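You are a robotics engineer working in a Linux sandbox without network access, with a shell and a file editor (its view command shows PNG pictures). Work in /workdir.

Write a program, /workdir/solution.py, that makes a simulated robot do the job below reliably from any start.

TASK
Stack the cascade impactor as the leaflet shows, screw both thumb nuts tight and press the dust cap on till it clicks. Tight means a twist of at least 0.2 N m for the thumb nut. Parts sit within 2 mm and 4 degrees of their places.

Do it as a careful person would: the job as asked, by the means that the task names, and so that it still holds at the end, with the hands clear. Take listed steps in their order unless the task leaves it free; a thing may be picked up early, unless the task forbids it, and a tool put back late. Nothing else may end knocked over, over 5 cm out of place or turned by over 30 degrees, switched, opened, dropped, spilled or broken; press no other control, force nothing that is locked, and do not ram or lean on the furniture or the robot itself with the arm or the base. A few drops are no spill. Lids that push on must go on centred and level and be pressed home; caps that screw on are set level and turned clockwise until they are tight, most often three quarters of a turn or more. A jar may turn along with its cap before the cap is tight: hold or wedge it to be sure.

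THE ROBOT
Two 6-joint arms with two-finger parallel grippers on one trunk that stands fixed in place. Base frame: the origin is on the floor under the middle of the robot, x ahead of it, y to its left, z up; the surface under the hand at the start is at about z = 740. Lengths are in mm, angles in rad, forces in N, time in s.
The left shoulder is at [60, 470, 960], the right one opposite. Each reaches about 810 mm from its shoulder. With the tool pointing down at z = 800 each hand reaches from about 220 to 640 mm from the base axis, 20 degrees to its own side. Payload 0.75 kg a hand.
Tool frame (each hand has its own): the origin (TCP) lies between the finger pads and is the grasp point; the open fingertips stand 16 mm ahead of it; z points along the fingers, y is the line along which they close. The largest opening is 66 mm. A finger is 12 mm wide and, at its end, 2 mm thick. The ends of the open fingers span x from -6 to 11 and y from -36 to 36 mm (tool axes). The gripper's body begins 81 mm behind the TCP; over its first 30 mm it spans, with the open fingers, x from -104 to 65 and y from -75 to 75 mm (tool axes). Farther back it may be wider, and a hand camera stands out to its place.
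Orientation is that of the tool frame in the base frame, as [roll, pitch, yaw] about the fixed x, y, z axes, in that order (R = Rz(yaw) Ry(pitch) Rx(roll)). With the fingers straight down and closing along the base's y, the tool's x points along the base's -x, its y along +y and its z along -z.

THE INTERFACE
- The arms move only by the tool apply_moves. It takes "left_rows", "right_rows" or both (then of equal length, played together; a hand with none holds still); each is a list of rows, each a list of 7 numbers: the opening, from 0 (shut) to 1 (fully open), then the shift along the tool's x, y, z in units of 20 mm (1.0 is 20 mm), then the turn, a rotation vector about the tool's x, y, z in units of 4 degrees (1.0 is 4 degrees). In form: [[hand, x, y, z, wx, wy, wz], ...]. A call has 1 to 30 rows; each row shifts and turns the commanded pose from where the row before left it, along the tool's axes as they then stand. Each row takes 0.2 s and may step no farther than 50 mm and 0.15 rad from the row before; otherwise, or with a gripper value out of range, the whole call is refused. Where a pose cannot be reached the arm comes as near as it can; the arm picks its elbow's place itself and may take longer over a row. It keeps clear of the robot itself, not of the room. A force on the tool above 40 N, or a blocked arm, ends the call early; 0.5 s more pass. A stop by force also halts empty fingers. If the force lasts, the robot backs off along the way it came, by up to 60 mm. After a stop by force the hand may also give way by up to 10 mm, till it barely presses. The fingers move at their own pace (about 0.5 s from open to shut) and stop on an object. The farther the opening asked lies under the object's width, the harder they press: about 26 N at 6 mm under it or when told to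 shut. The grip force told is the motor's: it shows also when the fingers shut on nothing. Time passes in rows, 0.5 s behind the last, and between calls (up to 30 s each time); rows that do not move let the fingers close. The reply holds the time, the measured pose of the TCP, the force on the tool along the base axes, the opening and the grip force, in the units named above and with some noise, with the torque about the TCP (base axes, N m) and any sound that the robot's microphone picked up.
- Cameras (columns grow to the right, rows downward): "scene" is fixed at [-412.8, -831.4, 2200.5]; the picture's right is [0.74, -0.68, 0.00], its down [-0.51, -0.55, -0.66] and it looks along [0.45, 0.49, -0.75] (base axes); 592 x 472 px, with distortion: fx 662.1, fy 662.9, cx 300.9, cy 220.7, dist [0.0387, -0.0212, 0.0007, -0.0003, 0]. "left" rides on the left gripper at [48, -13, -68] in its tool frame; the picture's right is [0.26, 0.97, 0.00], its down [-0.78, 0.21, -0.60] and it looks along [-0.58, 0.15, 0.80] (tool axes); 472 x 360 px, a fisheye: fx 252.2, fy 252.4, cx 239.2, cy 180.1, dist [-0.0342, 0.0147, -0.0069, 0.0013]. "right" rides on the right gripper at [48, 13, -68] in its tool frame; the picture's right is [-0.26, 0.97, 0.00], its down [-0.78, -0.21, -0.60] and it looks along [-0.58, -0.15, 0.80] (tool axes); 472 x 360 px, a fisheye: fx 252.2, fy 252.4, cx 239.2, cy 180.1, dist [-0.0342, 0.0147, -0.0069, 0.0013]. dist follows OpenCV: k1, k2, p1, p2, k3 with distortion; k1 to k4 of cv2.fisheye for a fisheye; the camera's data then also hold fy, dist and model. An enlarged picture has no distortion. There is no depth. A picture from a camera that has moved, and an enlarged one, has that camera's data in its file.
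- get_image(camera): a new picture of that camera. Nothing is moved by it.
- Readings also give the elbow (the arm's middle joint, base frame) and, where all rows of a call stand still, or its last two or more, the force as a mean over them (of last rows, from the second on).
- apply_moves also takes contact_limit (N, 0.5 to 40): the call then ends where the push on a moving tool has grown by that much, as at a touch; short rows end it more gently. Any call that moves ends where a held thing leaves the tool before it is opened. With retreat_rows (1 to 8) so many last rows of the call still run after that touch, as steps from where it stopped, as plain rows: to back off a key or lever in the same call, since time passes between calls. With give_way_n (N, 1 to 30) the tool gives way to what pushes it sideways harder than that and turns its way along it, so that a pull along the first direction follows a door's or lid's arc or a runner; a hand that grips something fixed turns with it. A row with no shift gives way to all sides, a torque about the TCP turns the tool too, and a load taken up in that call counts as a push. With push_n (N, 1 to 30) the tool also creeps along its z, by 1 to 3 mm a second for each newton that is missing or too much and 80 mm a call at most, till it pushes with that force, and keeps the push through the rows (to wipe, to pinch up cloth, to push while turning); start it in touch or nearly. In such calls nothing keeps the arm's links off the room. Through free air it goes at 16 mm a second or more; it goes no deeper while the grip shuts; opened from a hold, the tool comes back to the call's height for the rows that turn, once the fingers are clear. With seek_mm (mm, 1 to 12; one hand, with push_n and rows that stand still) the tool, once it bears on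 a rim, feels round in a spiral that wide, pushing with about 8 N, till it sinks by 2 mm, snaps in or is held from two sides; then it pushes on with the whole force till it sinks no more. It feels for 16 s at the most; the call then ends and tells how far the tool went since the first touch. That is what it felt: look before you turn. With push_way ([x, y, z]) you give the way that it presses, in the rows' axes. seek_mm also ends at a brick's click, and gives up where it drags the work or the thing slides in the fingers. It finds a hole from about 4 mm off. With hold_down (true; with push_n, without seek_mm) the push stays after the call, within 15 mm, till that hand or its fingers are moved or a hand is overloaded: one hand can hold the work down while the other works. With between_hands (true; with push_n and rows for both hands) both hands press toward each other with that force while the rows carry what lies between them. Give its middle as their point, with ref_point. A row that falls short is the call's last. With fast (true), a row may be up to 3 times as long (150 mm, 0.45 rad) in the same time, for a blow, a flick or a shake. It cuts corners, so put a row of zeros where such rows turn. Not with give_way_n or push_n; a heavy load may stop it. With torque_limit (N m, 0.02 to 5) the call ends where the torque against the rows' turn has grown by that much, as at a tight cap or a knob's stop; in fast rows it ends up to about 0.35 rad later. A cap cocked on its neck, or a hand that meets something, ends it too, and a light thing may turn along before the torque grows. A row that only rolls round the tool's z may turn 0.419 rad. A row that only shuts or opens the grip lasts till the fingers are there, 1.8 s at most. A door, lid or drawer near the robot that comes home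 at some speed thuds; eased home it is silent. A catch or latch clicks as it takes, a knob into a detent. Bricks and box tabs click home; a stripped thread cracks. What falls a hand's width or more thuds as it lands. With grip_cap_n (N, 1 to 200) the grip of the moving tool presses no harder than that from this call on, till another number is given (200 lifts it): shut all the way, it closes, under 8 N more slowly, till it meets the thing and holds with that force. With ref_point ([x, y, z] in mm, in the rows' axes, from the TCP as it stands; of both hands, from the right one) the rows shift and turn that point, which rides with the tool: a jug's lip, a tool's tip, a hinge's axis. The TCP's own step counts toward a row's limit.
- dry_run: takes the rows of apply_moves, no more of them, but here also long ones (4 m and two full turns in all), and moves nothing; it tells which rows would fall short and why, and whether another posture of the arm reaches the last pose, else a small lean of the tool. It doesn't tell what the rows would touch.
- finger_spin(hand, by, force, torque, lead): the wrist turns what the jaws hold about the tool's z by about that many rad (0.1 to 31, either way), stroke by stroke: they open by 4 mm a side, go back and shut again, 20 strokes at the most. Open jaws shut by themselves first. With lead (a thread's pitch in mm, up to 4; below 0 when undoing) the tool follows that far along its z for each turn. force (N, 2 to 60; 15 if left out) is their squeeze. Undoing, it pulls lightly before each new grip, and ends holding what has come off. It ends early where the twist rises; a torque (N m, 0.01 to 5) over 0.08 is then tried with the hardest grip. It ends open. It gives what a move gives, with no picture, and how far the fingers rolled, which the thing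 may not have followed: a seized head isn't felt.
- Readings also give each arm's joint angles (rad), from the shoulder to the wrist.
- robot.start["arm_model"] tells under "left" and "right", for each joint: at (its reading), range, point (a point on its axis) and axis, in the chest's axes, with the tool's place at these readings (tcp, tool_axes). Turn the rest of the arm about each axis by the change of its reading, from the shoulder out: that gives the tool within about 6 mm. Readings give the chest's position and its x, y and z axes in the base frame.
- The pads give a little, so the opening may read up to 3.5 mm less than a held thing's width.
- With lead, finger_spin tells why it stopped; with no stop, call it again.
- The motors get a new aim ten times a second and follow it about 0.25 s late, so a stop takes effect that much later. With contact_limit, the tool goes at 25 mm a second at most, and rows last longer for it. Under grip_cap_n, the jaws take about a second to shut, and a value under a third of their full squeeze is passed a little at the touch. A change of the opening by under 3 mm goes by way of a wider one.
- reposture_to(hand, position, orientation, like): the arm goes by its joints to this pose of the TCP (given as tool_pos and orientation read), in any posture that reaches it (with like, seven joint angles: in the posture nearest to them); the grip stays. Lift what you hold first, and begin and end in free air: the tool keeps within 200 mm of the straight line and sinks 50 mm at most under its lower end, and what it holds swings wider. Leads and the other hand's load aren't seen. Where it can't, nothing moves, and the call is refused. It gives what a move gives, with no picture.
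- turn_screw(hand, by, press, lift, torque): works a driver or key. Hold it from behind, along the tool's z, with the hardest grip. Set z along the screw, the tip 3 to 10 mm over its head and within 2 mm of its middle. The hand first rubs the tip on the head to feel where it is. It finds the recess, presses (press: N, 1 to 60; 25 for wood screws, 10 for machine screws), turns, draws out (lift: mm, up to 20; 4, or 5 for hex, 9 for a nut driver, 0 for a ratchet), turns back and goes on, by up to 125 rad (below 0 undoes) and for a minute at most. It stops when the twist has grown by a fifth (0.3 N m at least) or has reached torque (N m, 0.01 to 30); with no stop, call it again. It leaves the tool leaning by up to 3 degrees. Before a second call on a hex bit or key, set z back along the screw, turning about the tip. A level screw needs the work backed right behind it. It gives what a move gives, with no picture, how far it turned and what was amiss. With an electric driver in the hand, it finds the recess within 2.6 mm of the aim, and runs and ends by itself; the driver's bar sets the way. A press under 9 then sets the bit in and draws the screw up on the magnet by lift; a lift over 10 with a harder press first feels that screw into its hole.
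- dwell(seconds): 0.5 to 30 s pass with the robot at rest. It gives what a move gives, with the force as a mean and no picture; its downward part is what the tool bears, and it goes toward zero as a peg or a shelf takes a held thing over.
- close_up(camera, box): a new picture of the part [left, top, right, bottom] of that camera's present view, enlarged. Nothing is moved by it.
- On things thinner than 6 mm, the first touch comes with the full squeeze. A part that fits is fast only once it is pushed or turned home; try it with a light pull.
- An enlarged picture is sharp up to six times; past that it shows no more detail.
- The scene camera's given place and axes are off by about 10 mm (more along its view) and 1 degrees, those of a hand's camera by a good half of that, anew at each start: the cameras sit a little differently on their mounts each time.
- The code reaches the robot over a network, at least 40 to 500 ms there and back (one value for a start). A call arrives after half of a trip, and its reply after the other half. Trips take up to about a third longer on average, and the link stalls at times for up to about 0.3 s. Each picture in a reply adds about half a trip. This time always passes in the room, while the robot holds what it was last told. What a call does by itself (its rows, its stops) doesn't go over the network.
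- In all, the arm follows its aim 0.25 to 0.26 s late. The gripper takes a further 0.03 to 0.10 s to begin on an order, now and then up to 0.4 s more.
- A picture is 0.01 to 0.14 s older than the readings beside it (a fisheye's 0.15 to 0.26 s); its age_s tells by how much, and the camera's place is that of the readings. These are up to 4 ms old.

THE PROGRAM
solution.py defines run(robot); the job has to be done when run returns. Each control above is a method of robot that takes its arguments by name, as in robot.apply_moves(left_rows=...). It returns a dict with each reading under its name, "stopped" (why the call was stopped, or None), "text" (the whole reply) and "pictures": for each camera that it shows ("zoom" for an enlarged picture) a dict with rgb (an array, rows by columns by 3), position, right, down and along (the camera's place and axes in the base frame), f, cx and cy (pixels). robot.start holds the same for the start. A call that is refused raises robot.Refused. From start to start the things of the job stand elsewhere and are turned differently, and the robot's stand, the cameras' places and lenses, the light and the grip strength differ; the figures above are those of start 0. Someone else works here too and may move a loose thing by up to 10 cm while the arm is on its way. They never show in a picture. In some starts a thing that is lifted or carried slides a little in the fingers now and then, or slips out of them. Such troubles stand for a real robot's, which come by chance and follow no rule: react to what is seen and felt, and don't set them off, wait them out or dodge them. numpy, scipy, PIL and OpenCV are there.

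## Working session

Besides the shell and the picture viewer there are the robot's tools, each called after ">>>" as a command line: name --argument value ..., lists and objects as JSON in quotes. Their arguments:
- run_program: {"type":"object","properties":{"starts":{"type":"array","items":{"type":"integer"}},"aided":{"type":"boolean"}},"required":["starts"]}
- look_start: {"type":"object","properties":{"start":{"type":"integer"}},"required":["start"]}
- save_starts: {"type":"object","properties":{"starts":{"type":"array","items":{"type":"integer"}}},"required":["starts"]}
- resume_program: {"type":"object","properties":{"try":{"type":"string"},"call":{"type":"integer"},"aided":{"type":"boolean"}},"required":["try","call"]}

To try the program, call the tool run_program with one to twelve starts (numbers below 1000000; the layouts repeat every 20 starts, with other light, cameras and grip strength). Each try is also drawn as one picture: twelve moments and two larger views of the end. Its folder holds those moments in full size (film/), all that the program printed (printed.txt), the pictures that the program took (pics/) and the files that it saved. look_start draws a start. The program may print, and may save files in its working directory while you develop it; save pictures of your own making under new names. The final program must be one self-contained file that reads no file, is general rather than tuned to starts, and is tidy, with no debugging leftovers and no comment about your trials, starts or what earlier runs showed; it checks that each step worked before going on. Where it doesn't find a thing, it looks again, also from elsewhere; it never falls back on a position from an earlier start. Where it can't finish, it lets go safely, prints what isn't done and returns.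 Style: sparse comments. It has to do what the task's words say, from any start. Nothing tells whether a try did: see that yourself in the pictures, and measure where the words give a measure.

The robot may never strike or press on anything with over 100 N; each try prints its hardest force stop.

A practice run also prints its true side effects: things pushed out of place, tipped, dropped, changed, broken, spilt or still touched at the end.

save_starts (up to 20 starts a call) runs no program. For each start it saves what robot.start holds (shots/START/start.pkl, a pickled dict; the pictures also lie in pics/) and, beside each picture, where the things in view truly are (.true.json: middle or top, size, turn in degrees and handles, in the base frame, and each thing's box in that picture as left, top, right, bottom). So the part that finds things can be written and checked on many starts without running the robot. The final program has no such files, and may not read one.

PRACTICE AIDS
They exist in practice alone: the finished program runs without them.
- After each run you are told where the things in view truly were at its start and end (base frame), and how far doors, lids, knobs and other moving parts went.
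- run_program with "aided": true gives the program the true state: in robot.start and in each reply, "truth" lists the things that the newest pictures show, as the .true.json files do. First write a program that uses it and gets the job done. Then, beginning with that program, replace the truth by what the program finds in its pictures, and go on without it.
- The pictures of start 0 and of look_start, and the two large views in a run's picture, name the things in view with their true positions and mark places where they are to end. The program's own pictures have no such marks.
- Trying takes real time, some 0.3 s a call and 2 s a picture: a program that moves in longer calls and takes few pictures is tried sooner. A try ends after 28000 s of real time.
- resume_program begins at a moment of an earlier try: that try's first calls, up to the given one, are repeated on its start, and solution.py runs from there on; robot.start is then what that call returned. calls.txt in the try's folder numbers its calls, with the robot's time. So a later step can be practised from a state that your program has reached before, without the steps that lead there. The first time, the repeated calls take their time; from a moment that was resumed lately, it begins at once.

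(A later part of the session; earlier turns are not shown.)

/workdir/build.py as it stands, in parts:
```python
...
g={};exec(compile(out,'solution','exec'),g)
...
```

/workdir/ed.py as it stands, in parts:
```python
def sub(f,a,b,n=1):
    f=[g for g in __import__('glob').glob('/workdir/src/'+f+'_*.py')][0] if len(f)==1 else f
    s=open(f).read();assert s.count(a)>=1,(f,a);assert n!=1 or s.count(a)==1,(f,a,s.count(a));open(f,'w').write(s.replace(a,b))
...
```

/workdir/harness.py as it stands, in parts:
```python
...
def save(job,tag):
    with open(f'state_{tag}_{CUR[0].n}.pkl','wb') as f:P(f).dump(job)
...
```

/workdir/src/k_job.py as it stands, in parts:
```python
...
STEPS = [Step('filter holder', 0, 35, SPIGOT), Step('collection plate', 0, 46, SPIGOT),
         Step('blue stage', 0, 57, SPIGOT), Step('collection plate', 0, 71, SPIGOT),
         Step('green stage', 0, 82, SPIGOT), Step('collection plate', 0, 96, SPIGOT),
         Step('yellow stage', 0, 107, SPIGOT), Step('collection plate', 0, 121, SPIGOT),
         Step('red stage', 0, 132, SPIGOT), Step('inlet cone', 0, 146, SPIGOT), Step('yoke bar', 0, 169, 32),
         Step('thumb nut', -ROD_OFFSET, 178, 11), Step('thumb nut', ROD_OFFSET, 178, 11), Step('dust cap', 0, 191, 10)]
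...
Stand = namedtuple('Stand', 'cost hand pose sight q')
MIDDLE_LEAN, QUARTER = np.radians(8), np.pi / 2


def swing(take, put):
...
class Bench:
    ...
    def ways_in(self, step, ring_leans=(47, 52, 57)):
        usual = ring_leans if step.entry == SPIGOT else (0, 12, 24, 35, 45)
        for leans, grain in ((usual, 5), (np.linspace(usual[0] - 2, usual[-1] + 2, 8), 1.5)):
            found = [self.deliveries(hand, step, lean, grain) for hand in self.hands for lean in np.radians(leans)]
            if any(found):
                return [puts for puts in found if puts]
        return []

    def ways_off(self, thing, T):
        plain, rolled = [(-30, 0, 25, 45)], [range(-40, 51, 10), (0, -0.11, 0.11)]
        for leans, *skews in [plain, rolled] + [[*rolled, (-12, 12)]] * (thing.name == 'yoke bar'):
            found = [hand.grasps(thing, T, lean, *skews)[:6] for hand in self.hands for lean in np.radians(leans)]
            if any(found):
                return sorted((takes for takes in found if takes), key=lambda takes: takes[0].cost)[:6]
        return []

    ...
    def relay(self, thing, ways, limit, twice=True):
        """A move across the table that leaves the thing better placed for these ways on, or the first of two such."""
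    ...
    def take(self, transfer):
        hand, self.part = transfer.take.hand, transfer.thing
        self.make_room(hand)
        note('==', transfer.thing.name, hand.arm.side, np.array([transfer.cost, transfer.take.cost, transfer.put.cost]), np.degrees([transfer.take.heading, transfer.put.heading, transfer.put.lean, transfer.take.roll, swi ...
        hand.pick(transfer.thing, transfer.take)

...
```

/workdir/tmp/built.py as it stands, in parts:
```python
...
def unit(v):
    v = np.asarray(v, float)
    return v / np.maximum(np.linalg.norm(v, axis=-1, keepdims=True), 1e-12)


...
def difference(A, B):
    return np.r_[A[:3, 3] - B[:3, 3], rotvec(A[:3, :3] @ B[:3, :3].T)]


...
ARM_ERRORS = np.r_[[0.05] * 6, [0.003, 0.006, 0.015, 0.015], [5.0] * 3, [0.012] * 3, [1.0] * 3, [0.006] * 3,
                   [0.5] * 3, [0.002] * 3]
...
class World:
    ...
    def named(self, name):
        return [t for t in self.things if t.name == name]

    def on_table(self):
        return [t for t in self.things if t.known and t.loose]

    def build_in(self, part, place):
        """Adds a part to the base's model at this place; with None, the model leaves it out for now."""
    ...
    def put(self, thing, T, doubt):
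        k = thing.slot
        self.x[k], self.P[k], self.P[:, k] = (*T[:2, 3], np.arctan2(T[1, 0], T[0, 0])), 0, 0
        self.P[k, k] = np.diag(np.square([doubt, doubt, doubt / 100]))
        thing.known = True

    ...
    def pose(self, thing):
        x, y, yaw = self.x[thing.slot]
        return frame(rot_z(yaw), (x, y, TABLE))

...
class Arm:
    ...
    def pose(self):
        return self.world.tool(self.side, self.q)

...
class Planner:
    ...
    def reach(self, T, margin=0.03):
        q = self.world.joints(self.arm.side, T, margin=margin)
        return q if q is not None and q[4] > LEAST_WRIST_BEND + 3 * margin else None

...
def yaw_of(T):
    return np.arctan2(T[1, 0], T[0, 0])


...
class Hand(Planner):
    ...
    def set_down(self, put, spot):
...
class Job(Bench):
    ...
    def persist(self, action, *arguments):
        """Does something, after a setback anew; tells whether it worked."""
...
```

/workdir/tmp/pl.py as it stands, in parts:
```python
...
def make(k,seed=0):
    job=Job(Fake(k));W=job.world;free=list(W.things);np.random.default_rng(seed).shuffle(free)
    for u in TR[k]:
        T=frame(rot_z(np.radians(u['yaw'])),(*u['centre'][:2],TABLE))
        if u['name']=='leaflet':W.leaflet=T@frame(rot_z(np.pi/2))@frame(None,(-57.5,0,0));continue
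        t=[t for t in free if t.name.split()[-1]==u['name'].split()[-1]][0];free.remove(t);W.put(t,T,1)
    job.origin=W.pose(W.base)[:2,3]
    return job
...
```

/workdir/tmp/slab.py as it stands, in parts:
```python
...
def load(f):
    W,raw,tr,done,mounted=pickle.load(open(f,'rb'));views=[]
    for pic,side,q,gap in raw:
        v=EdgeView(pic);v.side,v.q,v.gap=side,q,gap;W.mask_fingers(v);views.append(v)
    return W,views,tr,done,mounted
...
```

```bash
cd /workdir && export OMP_NUM_THREADS=1 && cat > tmp/early.py <<'E'
import sys;sys.path[:0]=['/workdir','/workdir/tmp']
from pl import *
for k in map(int,sys.argv[1:]):
    job=make(k%20);W=job.world;g=np.random.default_rng(k);t0=time.time()
    if k>=20:
        W.x[:56]=g.normal(size=56)*np.tile(ARM_ERRORS,2)*.6;W.leaflet[:2,3]+=g.normal(size=2)*3
    for h in job.hands:h.arm.q=h.arm.aim=h.arm.rest
    B=W.pose(W.base)
    t=min((t for t in W.things if t.name in('thumb nut','dust cap')),key=lambda t:np.linalg.norm(W.pose(t)[:3,3]-B[:3,3]))
    def show():
        return [(w[0].hand.arm.side[0],round(np.degrees(w[0].lean)),round(np.degrees(w[0].heading))%360,round(w[0].roll,2),round(float(w[0].cost),1)) for w in job.ways_off(t,W.pose(t))[:2]]
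    a=show()
    for step in STEPS[:11 if t.name=='thumb nut' else 13]:
        p=[p for p in W.named(step.name) if p.loose and p is not t][0];p.loose=False;W.build_in(p,(step.along,0,step.level))
    print(k,t.name,'yaw',round(np.degrees(yaw_of(B))),'bare',a,'| full',show(),round(time.time()-t0),flush=True)
E
(timeout 200 python tmp/early.py 13 33 53 73 93 113 > tmp/ea1.txt &  timeout 200 python tmp/early.py 19 39 59 79 99 119 > tmp/ea2.txt; wait); cat tmp/ea1.txt tmp/ea2.txt
```

```text
13 thumb nut yaw -90 bare [] | full [] 8
33 thumb nut yaw -90 bare [] | full [] 7
53 thumb nut yaw -90 bare [('r', -10, 222, np.float64(0.0), 5.4)] | full [] 7
73 thumb nut yaw -90 bare [] | full [] 8
93 thumb nut yaw -90 bare [] | full [] 8
113 thumb nut yaw -90 bare [] | full [] 8
19 dust cap yaw -86 bare [('l', 45, 283, np.float64(0.0), 2.3)] | full [('l', 45, 283, np.float64(0.0), 2.3)] 1
39 dust cap yaw -86 bare [('l', 45, 283, np.float64(0.0), 2.3)] | full [('l', 45, 283, np.float64(0.0), 2.3)] 1
59 dust cap yaw -86 bare [('l', 45, 283, np.float64(0.0), 2.3)] | full [('l', 45, 283, np.float64(0.0), 2.3)] 1
79 dust cap yaw -86 bare [('l', 45, 283, np.float64(0.0), 2.4), ('r', -30, 263, np.float64(0.0), 2.6)] | full [('l', 45, 283, np.float64(0.0), 2.4), ('l', -30, 93, np.float64(0.0), 2.9)] 1
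99 dust cap yaw -86 bare [('l', 45, 283, np.float64(0.0), 2.2)] | full [('l', 45, 283, np.float64(0.0), 2.2)] 1
119 dust cap yaw -86 bare [('l', 45, 283, np.float64(0.0), 2.3)] | full [('l', 45, 283, np.float64(0.0), 2.3)] 1
```

```bash
cd /workdir && cat mont.py; cat runs/035_start119/pics/005_left.json; ls runs/035_start119/pics/*.png | wc -l; ls runs/035_start119/pics/*.png | sed 's/.*\///' | sort -n | tail -150 | tr '\n' ' '; ls -d runs/*start{19,39,59,79,99,119,139} 2>/dev/null
```

```text
import sys
from PIL import Image, ImageDraw
def mont(out, files, cols=3, scale=1.0, label=True):
    ims=[Image.open(f).convert('RGB') for f in files]
    if scale!=1: ims=[i.resize((int(i.width*scale),int(i.height*scale)),Image.LANCZOS) for i in ims]
    w=max(i.width for i in ims);h=max(i.height for i in ims)
    rows=(len(ims)+cols-1)//cols
    M=Image.new('RGB',(w*cols,h*rows))
    for k,i in enumerate(ims):
        if label: ImageDraw.Draw(i).text((2,2),files[k].split('/')[-1],fill=(255,255,0))
        M.paste(i,((k%cols)*w,(k//cols)*h))
    M.save(out)
if __name__=='__main__':
    mont(sys.argv[1],sys.argv[4:],int(sys.argv[2]),float(sys.argv[3]))
{"position": [366.1, 451.7, 1082.3], "right": [0.9479, 0.2986, 0.1106], "down": [0.273, -0.9408, 0.2011], "along": [0.164, -0.1604, -0.9733], "f": 252.2, "cx": 239.2, "cy": 180.1, "fy": 252.4, "dist": [-0.0342, 0.0147, -0.0069, 0.0013], "model": "fisheye", "age_s": 0.19}208
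226_left.png 229_left.png 231_left.png 240_left.png 244_left.png 246_left.png 251_left.png 254_left.png 256_left.png 263_left.png 267_left.png 269_left.png 275_left.png 277_left.png 279_left.png 288_left.png 293_left.png 295_left.png 301_left.png 303_left.png 306_left.png 313_left.png 320_right.png 322_right.png 326_right.png 329_right.png 331_right.png 344_right.png 351_left.png 353_left.png 357_left.png 359_left.png 361_left.png 367_left.png 372_left.png 379_left.png 387_left.png 396_left.png 404_left.png 414_left.png 420_left.png 430_left.png 437_left.png 444_left.png 451_left.png 460_left.png 469_left.png 477_left.png 483_left.png 494_left.png 509_right.png 511_right.png 518_right.png 521_right.png 524_right.png 534_right.png 538_right.png 547_right.png 555_right.png 564_right.png 573_right.png 580_right.png 587_right.png 593_right.png 600_right.png 607_right.png 614_right.png 631_right.png 635_left.png 638_left.png 642_left.png 653_left.png 664_left.png 672_left.png 683_left.png 697_left.png 700_left.png 705_right.png 708_right.png 721_right.png 732_right.png 747_right.png 755_right.png 769_right.png 787_left.png 793_left.png 801_left.png 803_left.png 805_left.png 807_left.png 809_left.png 811_left.png 814_right.png 816_right.png 819_right.png 821_right.png 823_right.png 825_right.png 829_left.png 840_left.png 848_left.png 850_left.png 852_left.png 854_left.png 856_left.png 858_left.png 861_right.png 863_right.png 865_right.png 867_right.png 869_right.png 871_right.png 877_right.png 879_right.png 883_right.png 886_right.png 888_right.png 895_right.png 899_right.png 913_right.png 922_right.png 925_right.png 932_right.png 935_right.png 938_right.png 942_left.png 946_left.png 964_left.png 969_right.png 972_right.png 977_left.png 995_left.png 1000_right.png 1004_right.png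 1009_left.png 1026_left.png 1031_right.png 1034_right.png 1039_left.png 1057_left.png 1062_right.png 1065_right.png 1070_left.png 1086_left.png 1091_right.png 1095_right.png 1100_left.png 1116_left.png 1121_right.png 1124_right.png runs/024_start19
runs/027_start59
runs/035_start119
runs/035_start139
```

View /workdir/runs/035_start139/film.png

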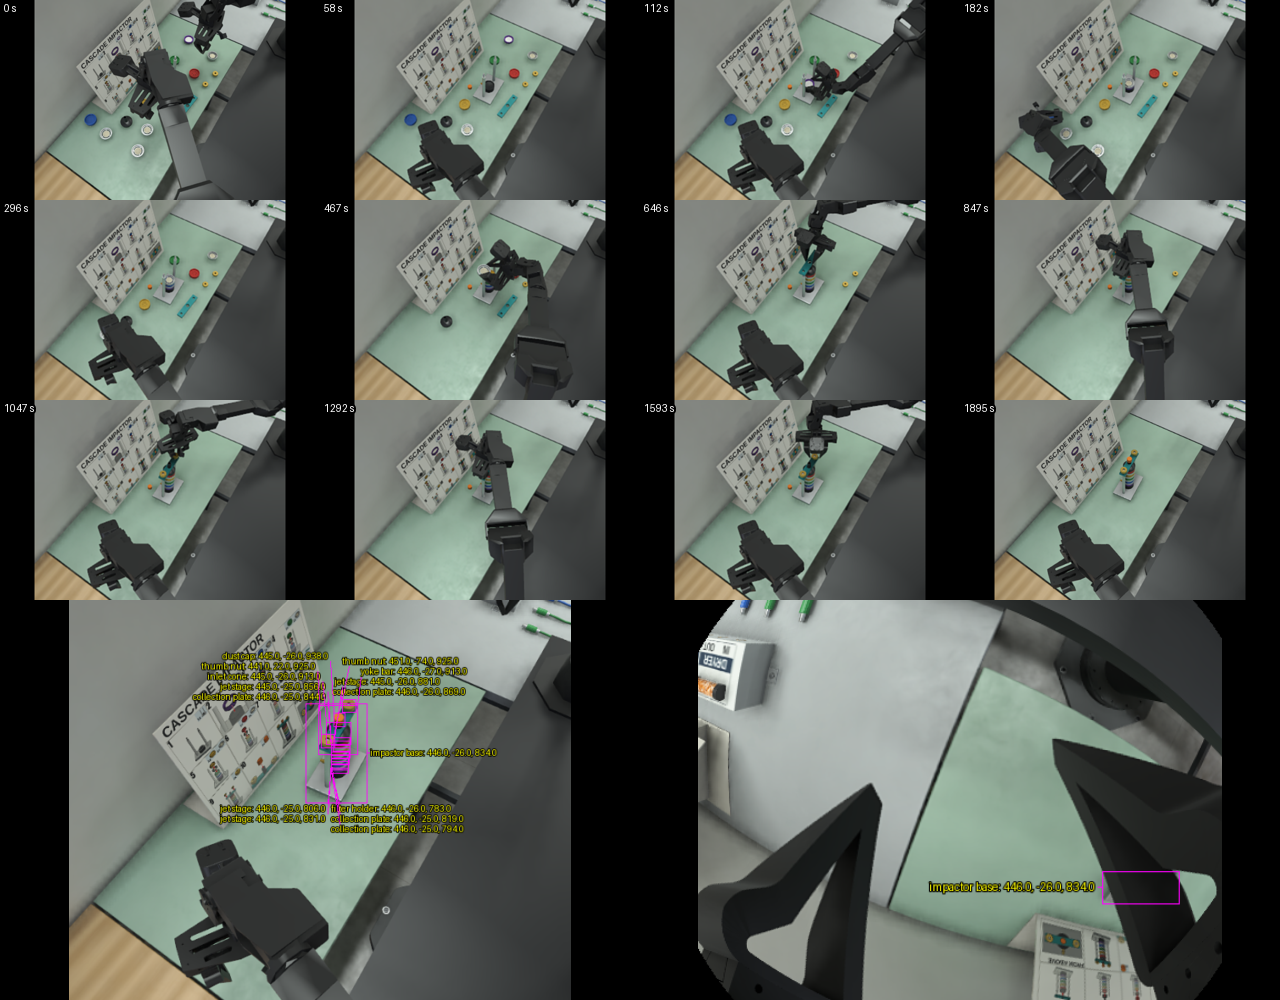

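```bash
cd /workdir && P=runs/035_start119/pics; python mont.py tmp/a.png 4 0.7 $P/769_right.png $P/787_left.png $P/793_left.png $P/829_left.png $P/840_left.png $P/877_right.png $P/879_right.png $P/883_right.png $P/913_right.png $P/922_right.png $P/925_right.png $P/932_right.png; for n in 769_right 787_left 793_left 829_left 840_left 877_right 879_right 883_right 913_right 922_right 925_right 932_right; do echo $n $(python -c "
import json;d=json.load(open('$P/$n.json'));print(d['position'],d['along'])"); done
```

```text
769_right [456.2, -117.9, 1002.4] [-0.2063, 0.7148, -0.6683]
787_left [428.3, 186.8, 811.0] [0.2281, -0.9726, 0.0448]
793_left [449.2, 150.7, 805.5] [0.2583, -0.9653, 0.0372]
829_left [437.9, 148.5, 819.5] [0.1957, -0.9765, -0.09]
840_left [469.0, 72.0, 814.6] [0.2238, -0.9691, -0.104]
877_right [390.3, 13.0, 835.6] [0.9377, -0.0055, -0.3475]
879_right [433.9, 22.4, 793.1] [0.937, -0.0041, -0.3494]
883_right [433.7, 22.4, 822.7] [0.9389, 0.002, -0.3439]
913_right [449.6, -322.4, 817.1] [0.205, 0.9683, -0.1432]
922_right [465.1, -258.1, 812.0] [0.2638, 0.9536, -0.1451]
925_right [445.6, -260.0, 804.8] [0.2758, 0.9609, -0.0251]
932_right [468.5, -218.0, 801.5] [0.3226, 0.946, -0.0326]
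```

View /workdir/tmp/a.png

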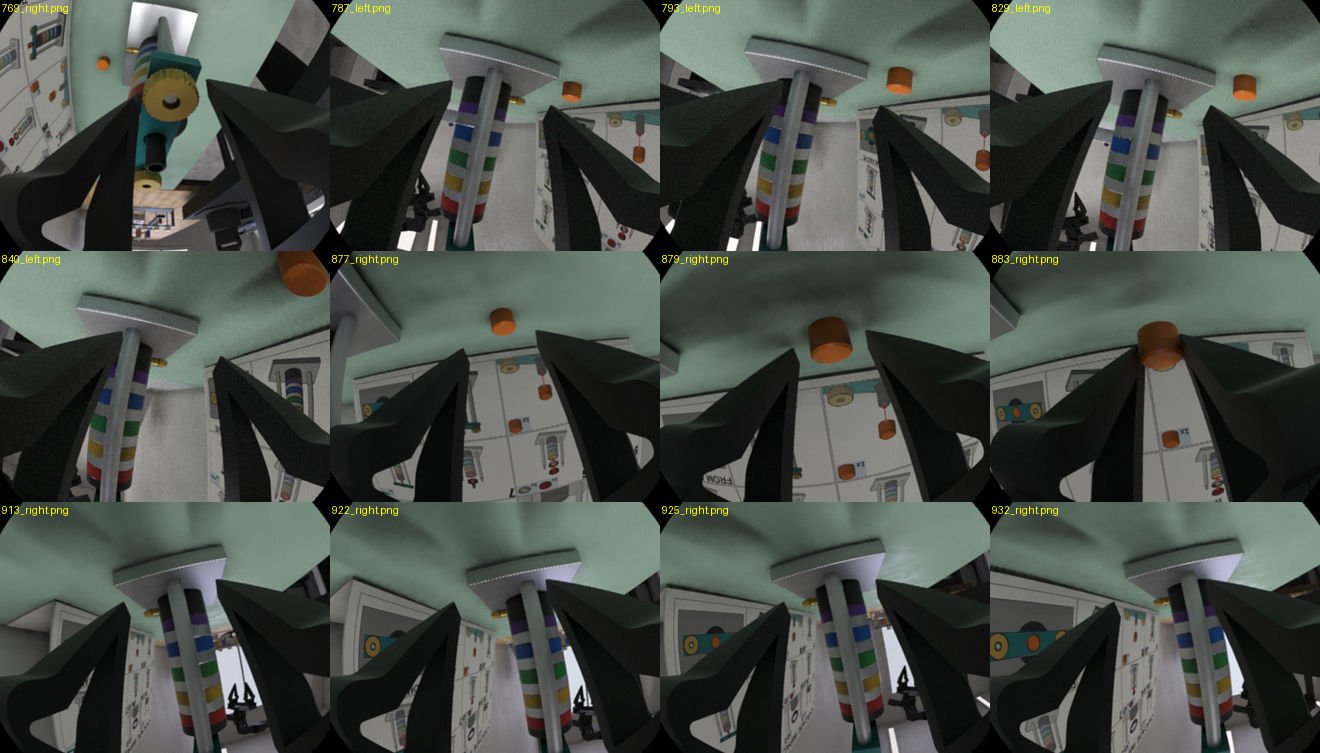

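```bash
cd /workdir && export OMP_NUM_THREADS=1 && cat ed.py && grep -n "def make_way" -B12 -A22 src/k_job.py | head -70; grep -n "def work" -A14 src/l_fit.py; grep -n "def take" -A6 src/k_job.py; diff -rq src src_034 | grep -v pycache
```

```text
def sub(f,a,b,n=1):
    f=[g for g in __import__('glob').glob('/workdir/src/'+f+'_*.py')][0] if len(f)==1 else f
    s=open(f).read();assert s.count(a)>=1,(f,a);assert n!=1 or s.count(a)==1,(f,a,s.count(a));open(f,'w').write(s.replace(a,b))
def between(f,a,z,b):
    "replaces from the start of a up to the start of z"
    f=__import__('glob').glob('/workdir/src/'+f+'_*.py')[0]
    s=open(f).read();assert s.count(a)==1,(a,s.count(a));i=s.index(a);j=s.index(z,i);open(f,'w').write(s[:i]+b+s[j:])
206-            heading = yaw_of(T) + k * QUARTER + skew
207-            way = rot_z(heading)[:, 0]
208-            after, found = frame(None, far * way) @ T @ frame(rot_z(skew)), []
209-            room = [SLAB.distance(apply(inv(after), world.pose(t)[:3, 3])) - t.kind.radius
210-                    for t in world.on_table() if t is not base]
211-            room.append(-apply(inv(world.leaflet) @ after, outline_points([SLAB]))[:, 0].max())
212-            for hand, lean in itertools.product(self.hands, np.radians((25, 35, 45, 52)) if min(room) > 8 else []):
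213-                G, cloud = push_pose(T, heading, lean), hand.cloud(PUSH_GAP)
214-                cost, q = hand.rate([backed(G, 30, 40), backed(G, 10, 0)], cloud)
215-                found.append(Grasp(cost + hand.rate([G, backed(G, -far - 12, 0)], cloud, [base])[0], hand, heading, lean, q))
216-            yield from ((push, after) for push in cheapest(found)[:1])
217-
218:    def make_way(self, step, things):
219-        """Pushes the base aside where that brings a part within reach."""
220-        world, base, helpful = self.world, self.world.base, []
221-        state = world.x.copy()
222-        for far, push, after in [(far, *option) for far in (45.0, 90.0) for option in self.pushes(far)]:
223-            world.x[base.slot][:2] = after[:2, 3]
224-            found = self.next_move(step, things)
225-            helpful += [(push.cost + found[0].cost + far / 45, push, far)] if found else []
226-        world.x = state
227-        if not helpful:
228-            raise Setback(f'no way to bring the {step.name} to its place')
229-        _, push, far = min(helpful, key=lambda option: option[0])
230-        self.make_room(push.hand)
231-        self.shoves.append((push.heading, world.pose(base)))
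232-        push.hand.shove(push, far)
233-
234-    def draw_out(self, yoke):
235-        """Drags a yoke that no hand can grip to where one can; tells whether there was a way."""
236-        T, found = self.world.pose(yoke), []
237-        outline = apply(T, outline_points(yoke.solids))
238-        for far, bearing in itertools.product((30, 55), np.radians(range(0, 360, 45))):
239-            way = far * rot_z(bearing)[:, 0]
240-            shift, room = frame(None, way), self.world.room(yoke, np.vstack([outline + way / 2, outline + way])).min()
382:    def work(self):
383-        save(self, 0)  # dev
384-        while self.tasks and self.persist(*self.tasks[0]):
385-            del self.tasks[0]
386-            save(self, 16 - len(self.tasks))  # dev
387-        if not self.tasks:
388-            self.persist(self.push_back)
389-            self.persist(self.straighten)
390-        self.withdraw()
391-
392-
393-def run(robot):
394-    job = Job(robot)
395-    if job.persist(job.prepare):
396-        job.work()
266:    def take(self, transfer):
267-        hand, self.part = transfer.take.hand, transfer.thing
268-        self.make_room(hand)
269-        note('==', transfer.thing.name, hand.arm.side, np.array([transfer.cost, transfer.take.cost, transfer.put.cost]), np.degrees([transfer.take.heading, transfer.put.heading, transfer.put.lean, transfer.take.roll, swing(transfer.take, transfer.put)]), transfer.take.aside)  # dev
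270-        hand.pick(transfer.thing, transfer.take)
271-
272-    def ways_round(self, thing, T, after):
```

```bash
cd /workdir && export OMP_NUM_THREADS=1 && python - <<'E'
from ed import *
sub('k',"MIDDLE_LEAN, QUARTER = np.radians(8), np.pi / 2\n","MIDDLE_LEAN, QUARTER = np.radians(8), np.pi / 2\nBASE_WANDER = 15.0\n")
sub('k','''    def ways_round(self, thing, T, after):''','''    def hemmed_in(self, thing):
        """Whether the base, which wanders as the nuts are turned, could put this part out of reach."""
        world, base = self.world, self.world.base
        state, T = world.x.copy(), world.pose(thing)
        world.x[base.slot][:2] += BASE_WANDER * unit(difference(T, world.pose(base))[:2])
        ways, world.x = self.ways_off(thing, T), state
        return not ways

    def clear_base(self):
        """Moves the last parts away from the base while a hand can still get at them."""
        for step, thing in itertools.product(STEPS[-2:], self.world.on_table()):
            ready = thing.name == step.name and self.world.base.known and not (thing.doubtful or thing.fallen)
            ways = self.ways_in(step) if ready and self.hemmed_in(thing) else []
            plan = ways and self.relay(thing, ways, np.inf)
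            if plan:
                move, spot = plan
                self.take(move)
                move.put.hand.set_down(move.put, spot)

    def ways_round(self, thing, T, after):''')
sub('l','''        save(self, 0)  # dev
''','''        save(self, 0)  # dev
        self.persist(self.clear_base)
''')
E
cat > tmp/early2.py <<'E'
import sys;sys.path[:0]=['/workdir','/workdir/tmp']
from pl import *
for k in map(int,sys.argv[1:]):
    job=make(k%20);W=job.world;g=np.random.default_rng(k);t0=time.time()
    if k>=20:
        W.x[:56]=g.normal(size=56)*np.tile(ARM_ERRORS,2)*.6;W.leaflet[:2,3]+=g.normal(size=2)*3
    for h in job.hands:h.arm.q=h.arm.aim=h.arm.rest
    out=[]
    for step,t in itertools.product(STEPS[-2:],W.on_table()):
        if t.name==step.name and job.hemmed_in(t):
            p=job.relay(t,job.ways_in(step),np.inf)
            o=[t.name,W.pose(t)[:2,3].round()]
            if p:
                m,s=p;o+=[m.take.hand.arm.side,round(float(m.cost),1),np.degrees([m.take.lean,m.take.heading,m.put.heading,m.take.roll]).round(),s[:2,3]]
                W.put(t,s,1);o+=['again',job.hemmed_in(t)]
            out.append(o)
    print(k,out,round(time.time()-t0),flush=True)
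E
(timeout 250 python tmp/early2.py 19 39 59 20 21 22 23 24 25 26 27 28 29 > tmp/ea1.txt &  timeout 250 python tmp/early2.py 79 99 53 30 31 32 33 34 35 36 37 38 > tmp/ea2.txt; wait); cat tmp/ea1.txt tmp/ea2.txt
```

```text
19 [['dust cap', array([513.,  28.]), 'left', 3.6, array([ 45., 283., 250.,   0.]), array([400., 120.]), 'again', False]] 5
39 [['dust cap', array([513.,  28.]), 'left', 3.6, array([ 45., 283., 250.,   0.]), array([400., 120.]), 'again', False]] 6
59 [['dust cap', array([513.,  28.]), 'left', 3.7, array([ 45., 283., 260.,   0.]), array([400., 120.]), 'again', False]] 6
20 [] 1
21 [] 2
22 [] 2
23 [] 1
24 [] 1
25 [] 1
26 [] 1
27 [] 1
28 [] 1
29 [] 1
79 [['dust cap', array([513.,  28.]), 'left', 4.7, array([ 45., 283., 290.,   0.]), array([520.,  40.]), 'again', False]] 6
99 [['dust cap', array([513.,  28.]), 'left', 3.3, array([ 45., 283., 250.,   0.]), array([400., 120.]), 'again', False]] 6
53 [['thumb nut', array([488., -11.]), 'right', 6.8, array([-10., 222., 210.,   0.]), array([ 480., -160.]), 'again', False]] 10
30 [] 1
31 [] 1
32 [] 2
33 [['thumb nut', array([488., -11.])]] 6
34 [] 2
35 [] 1
36 [] 1
37 [] 1
38 [] 1
```

```bash
cd /workdir && export OMP_NUM_THREADS=1 && (timeout 280 python tmp/mock.py 39 53 > tmp/m1.txt 2>&1 & timeout 280 python tmp/mock.py 79 99 > tmp/m2.txt 2>&1; wait); cut -c1-200 tmp/m1.txt tmp/m2.txt; python build.py; diff tmp/built.py tmp/sol_034.py
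```

```text
39 done 16 t 1295 pics 136 cpu 38 picks 16 sights 143 [0. 0. 0.]
53 done 16 t 1229 pics 127 cpu 37 picks 15 sights 143 [0. 0. 0.]
79 done 16 t 1293 pics 135 cpu 38 picks 16 sights 143 [0. 0. 0.]
99 done 16 t 1319 pics 135 cpu 33 picks 16 sights 143 [0. 0. 0.]
unused: []
2271 lines; long: []
1550d1549
< BASE_WANDER = 15.0
1803,1821d1801
<     def hemmed_in(self, thing):
<         """Whether the base, which wanders as the nuts are turned, could put this part out of reach."""
<         world, base = self.world, self.world.base
<         state, T = world.x.copy(), world.pose(thing)
<         world.x[base.slot][:2] += BASE_WANDER * unit(difference(T, world.pose(base))[:2])
<         ways, world.x = self.ways_off(thing, T), state
<         return not ways
< 
<     def clear_base(self):
<         """Moves the last parts away from the base while a hand can still get at them."""
<         for step, thing in itertools.product(STEPS[-2:], self.world.on_table()):
<             ready = thing.name == step.name and self.world.base.known and not (thing.doubtful or thing.fallen)
<             ways = self.ways_in(step) if ready and self.hemmed_in(thing) else []
<             plan = ways and self.relay(thing, ways, np.inf)
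<             if plan:
<                 move, spot = plan
<                 self.take(move)
<                 move.put.hand.set_down(move.put, spot)
< 
2256d2235
<         self.persist(self.clear_base)
```

```bash
cd /workdir && cat > tmp/tl.py <<'E'
import sys,glob,json,numpy as np
for d in sorted(glob.glob('runs/03[45]_*')) if len(sys.argv)<2 else sys.argv[1:]:
    fs=sorted((f for f in glob.glob(d+'/pics/*.json') if 'true' not in f and 'scene' not in f),key=lambda f:int(f.split('/')[-1].split('_')[0]))
    s=''
    for f in fs:
        j=json.load(open(f));z=j['position'][2];a=j['along'][2]
        s+='T' if z>1045 and a<-.9 else 'D' if a>-.02 and z>828 else 'p' if z<830 and a>-.2 else 'n' if z>965 else '.' if z<860 else 'o'
    print(d[-3:],s[-125:])
E
python tmp/tl.py
```

```text
101 pppDDDpppDDDpppDDDpppooopppDDDpppoooppp.....nnno.onnnnnnnnnnnnnnnnno.onnnnnnnnnnnnnnnnnooopooonnnooopooopooonnno.onnnnooopooo
102 ppppppDDDpppDDDpppDDDpppDDDpppooopppooopppppo..nnno..nnnnnnnnnnnnnnnn...nnnnnnnnnnnnnnnoooDooonnnnooonnnnnno..nnnnooopooopooo
103 ppppo..pppDDDpppDDDo.ooopppDDDo.ooopppooopppDDDpppoooo.onnno..nnnnnnnnnnnnnnnn...nnnnnnnnnnnnnnnnoooDooonnnnooonnnn...nnnnooo
107 TnpppDDDpppDDDpppDDDpppDDopppDDDpppDDDpppoooo.oooo.onnn...nnnnnnnnnnnnnnnnnn...nnnnnnnnnnnnnnnnnnoooDooonnnooonnnnno..nnnnooo
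108 pppp..DpppDDDpppooopppDDDo.ooopppooopppooopppooo...nnn...nnnnnnnnnnnnnnnnnno..nnnnnnnnnnnnnnnnnnooonnnnnnoooDooonnno..nnnnooo
109 DDDo.ooopppooopppooDpppoooo..nn.oTTTnnnTTTnnnoooo...nnn...nnnnnnnnnnnnnnnno.onnnnnnnnnnnnnnnoooDoooDooonnnnooonnnnno..nnnnooo
111 pDDDpppDDDpppoooo.ooopppDDDpppooo...nnno..nnnnnnnnnnnnnnnnn...nnnnnnnnnnnnnnnnnoooDooonnnnnooonnnnno..nnnnoooDoooDoooDoooDooo
112 ppDDDpppoo.pppDDDpppDDDpppDDDpppDDDo.ooopppDDDo..nnno.onnnnnnnnnnnnnnnnnnnn...nnnnnnnnnnnnnnnnnooonnnooonnnnnnno..nnnnooopooo
113 D...nnn...nnnnnnnnnnnnnnnpp...nn..TTTnnnTTTnnnooooo..nnnnnnnnnnnnnnnooopoooDooonnnnnooonnnnno.ooo...nnnnppoooDoooDoooDoooDooo
114 nnnTTTnnno.ooopppDDDpppooopppoooo..nnno.onnnnnnnnnnnnnnnnn...nnnnnnnnnnnnnnnnnnnnnnnnnoooDoooDoooDooonnnooonnnn...nnnnoooDooo
116 ppDDDo.ooopppDDDo.ooopppDDDpppDDDpppooo...nnno.onnnnnnnnnnnnnnnno.TTTTTnTTTTTnooooo..nnnnnnnnnnnnnnnooonnnnooonnnnno.onnnnooo
118 nn..TTTTTnTTTTTnoooo...nnnnnnnnnnnnnnnnnnnnnnnoooDooopoooDooonnnnnnnnoooDoooDoooDoooDooonnnnnnnnnnn...nnnnoooDoooDoooDoooDooo
100 pp...o.ooopppoo.pppooopppoooo.ooopppooopppDDDpppooo...nnopppnnonnnnnnnnnnnnnn...nnnnnnnnnnnnnnnnnnnnnooonnnooonnnnn...nnnnooo
104 pDDDpppDDDpppDDDpppoooo...o...nno...nnnnnnnnnnnnnnnnnnnnnno..nnnnnnnnnnnnnnnnnnooopoooDooonnnnnnnnooopooonnnnnn...nnnnooopooo
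105 DpppDDDpTTTnnnTTTnnnpppDDD...nno...nnnnnnnnnnnnnnnnnnnnnnnnnn...nnnnnnnnnnnnnnnnnnnTTTTTnTTTTTnnnnnnooonnnooonnnnnn...nnnnooo
106 nnnnnnnnn...nnnnnnnnnnnnnnnnnnnpppnnonnnnnnnnnnnnnnnnnnnnnnnnnnooopooopooonnnnoooDooonnnnnnnnTTTnnnTTTnnnooopooonnn...nnnnooo
110 DpppDDDpppDDDpppDDD...nnn...nnnnnnnnnnnnnnnnnnno.TTTnnnTTTnnnooooo.onnnnnnnnnnnnnnnooonnnnnooopooopooopooopooonnnnno..nnnnooo
115 ppoo.pppDDDpppDDDpppDDDpppDDDpppDDD...nnnno...nnnnnnnnnnnnnnnnnnn...nnnnnnnnnnnnnnnnnnnoooDoooDooonnnnnooonnnnn...nnnnoooDooo
117 ppDDDpppDDDpppDDDpppDDDpppooopppDDD...nnno..nnnnnnnnnnnnnnn...nnnnnnnnnnnnnnnnnnnnnnnooopoooDooonnnnnooonnnnnnno..nnnnoooDooo
119 nnn...nnnnnnnnnnnnnnnnnnno..nnnnnnnnnnnnnnooonnnnnnoonnnnnnppTTTnnnTTTnnnppTTTTTnTTTTTn...nnnnppppooopooopnoopoooDooopnoopnoo
122 DDD.....pppDDDpppDDDpppDDDpppDDDpppDoopppooopppppo.onnno..nnnnnnnnnnnnnnnnn...nnnnnnnnnnnnnnnooopooonnnooonnnnno..nnnnooopooo
127 DDDpppooopppDDDpppDDDpppoooo.oooo.onnn...nnnnnnnnnnnnnnnnnn...nnnnnnnnnnnnnnnnnnnooopoooDoooDoooDooonnnnoooDooonnnno..nnnnooo
133 Do.ooopppDDDpppDDDpppDDDpppDDDpppDDDpppDDD...nnn...nnnnnnnnnnnnnnnpp...nnnnnnnnnnnnnnnnnnnnoooDoooDooonnnnnooonnn...nnnnppooo
139 pDD.pppoo.pppooopppDDDpppooopppooopppDDD...nnn...nnnnnnnnnnnnnnnnnno..nnnnnnnnnnnnnnnooonnnnnnnoooDooonnnnnpp...nnnnppooopooo
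```

```bash
cd /workdir && python build.py install && cp solution.py tmp/sol_036.py && cp -r src src_036 && grep -n -E "dev|truth|pickle|open\(|note\(|save\(" solution.py
```

```text
unused: []
2271 lines; long: []
```

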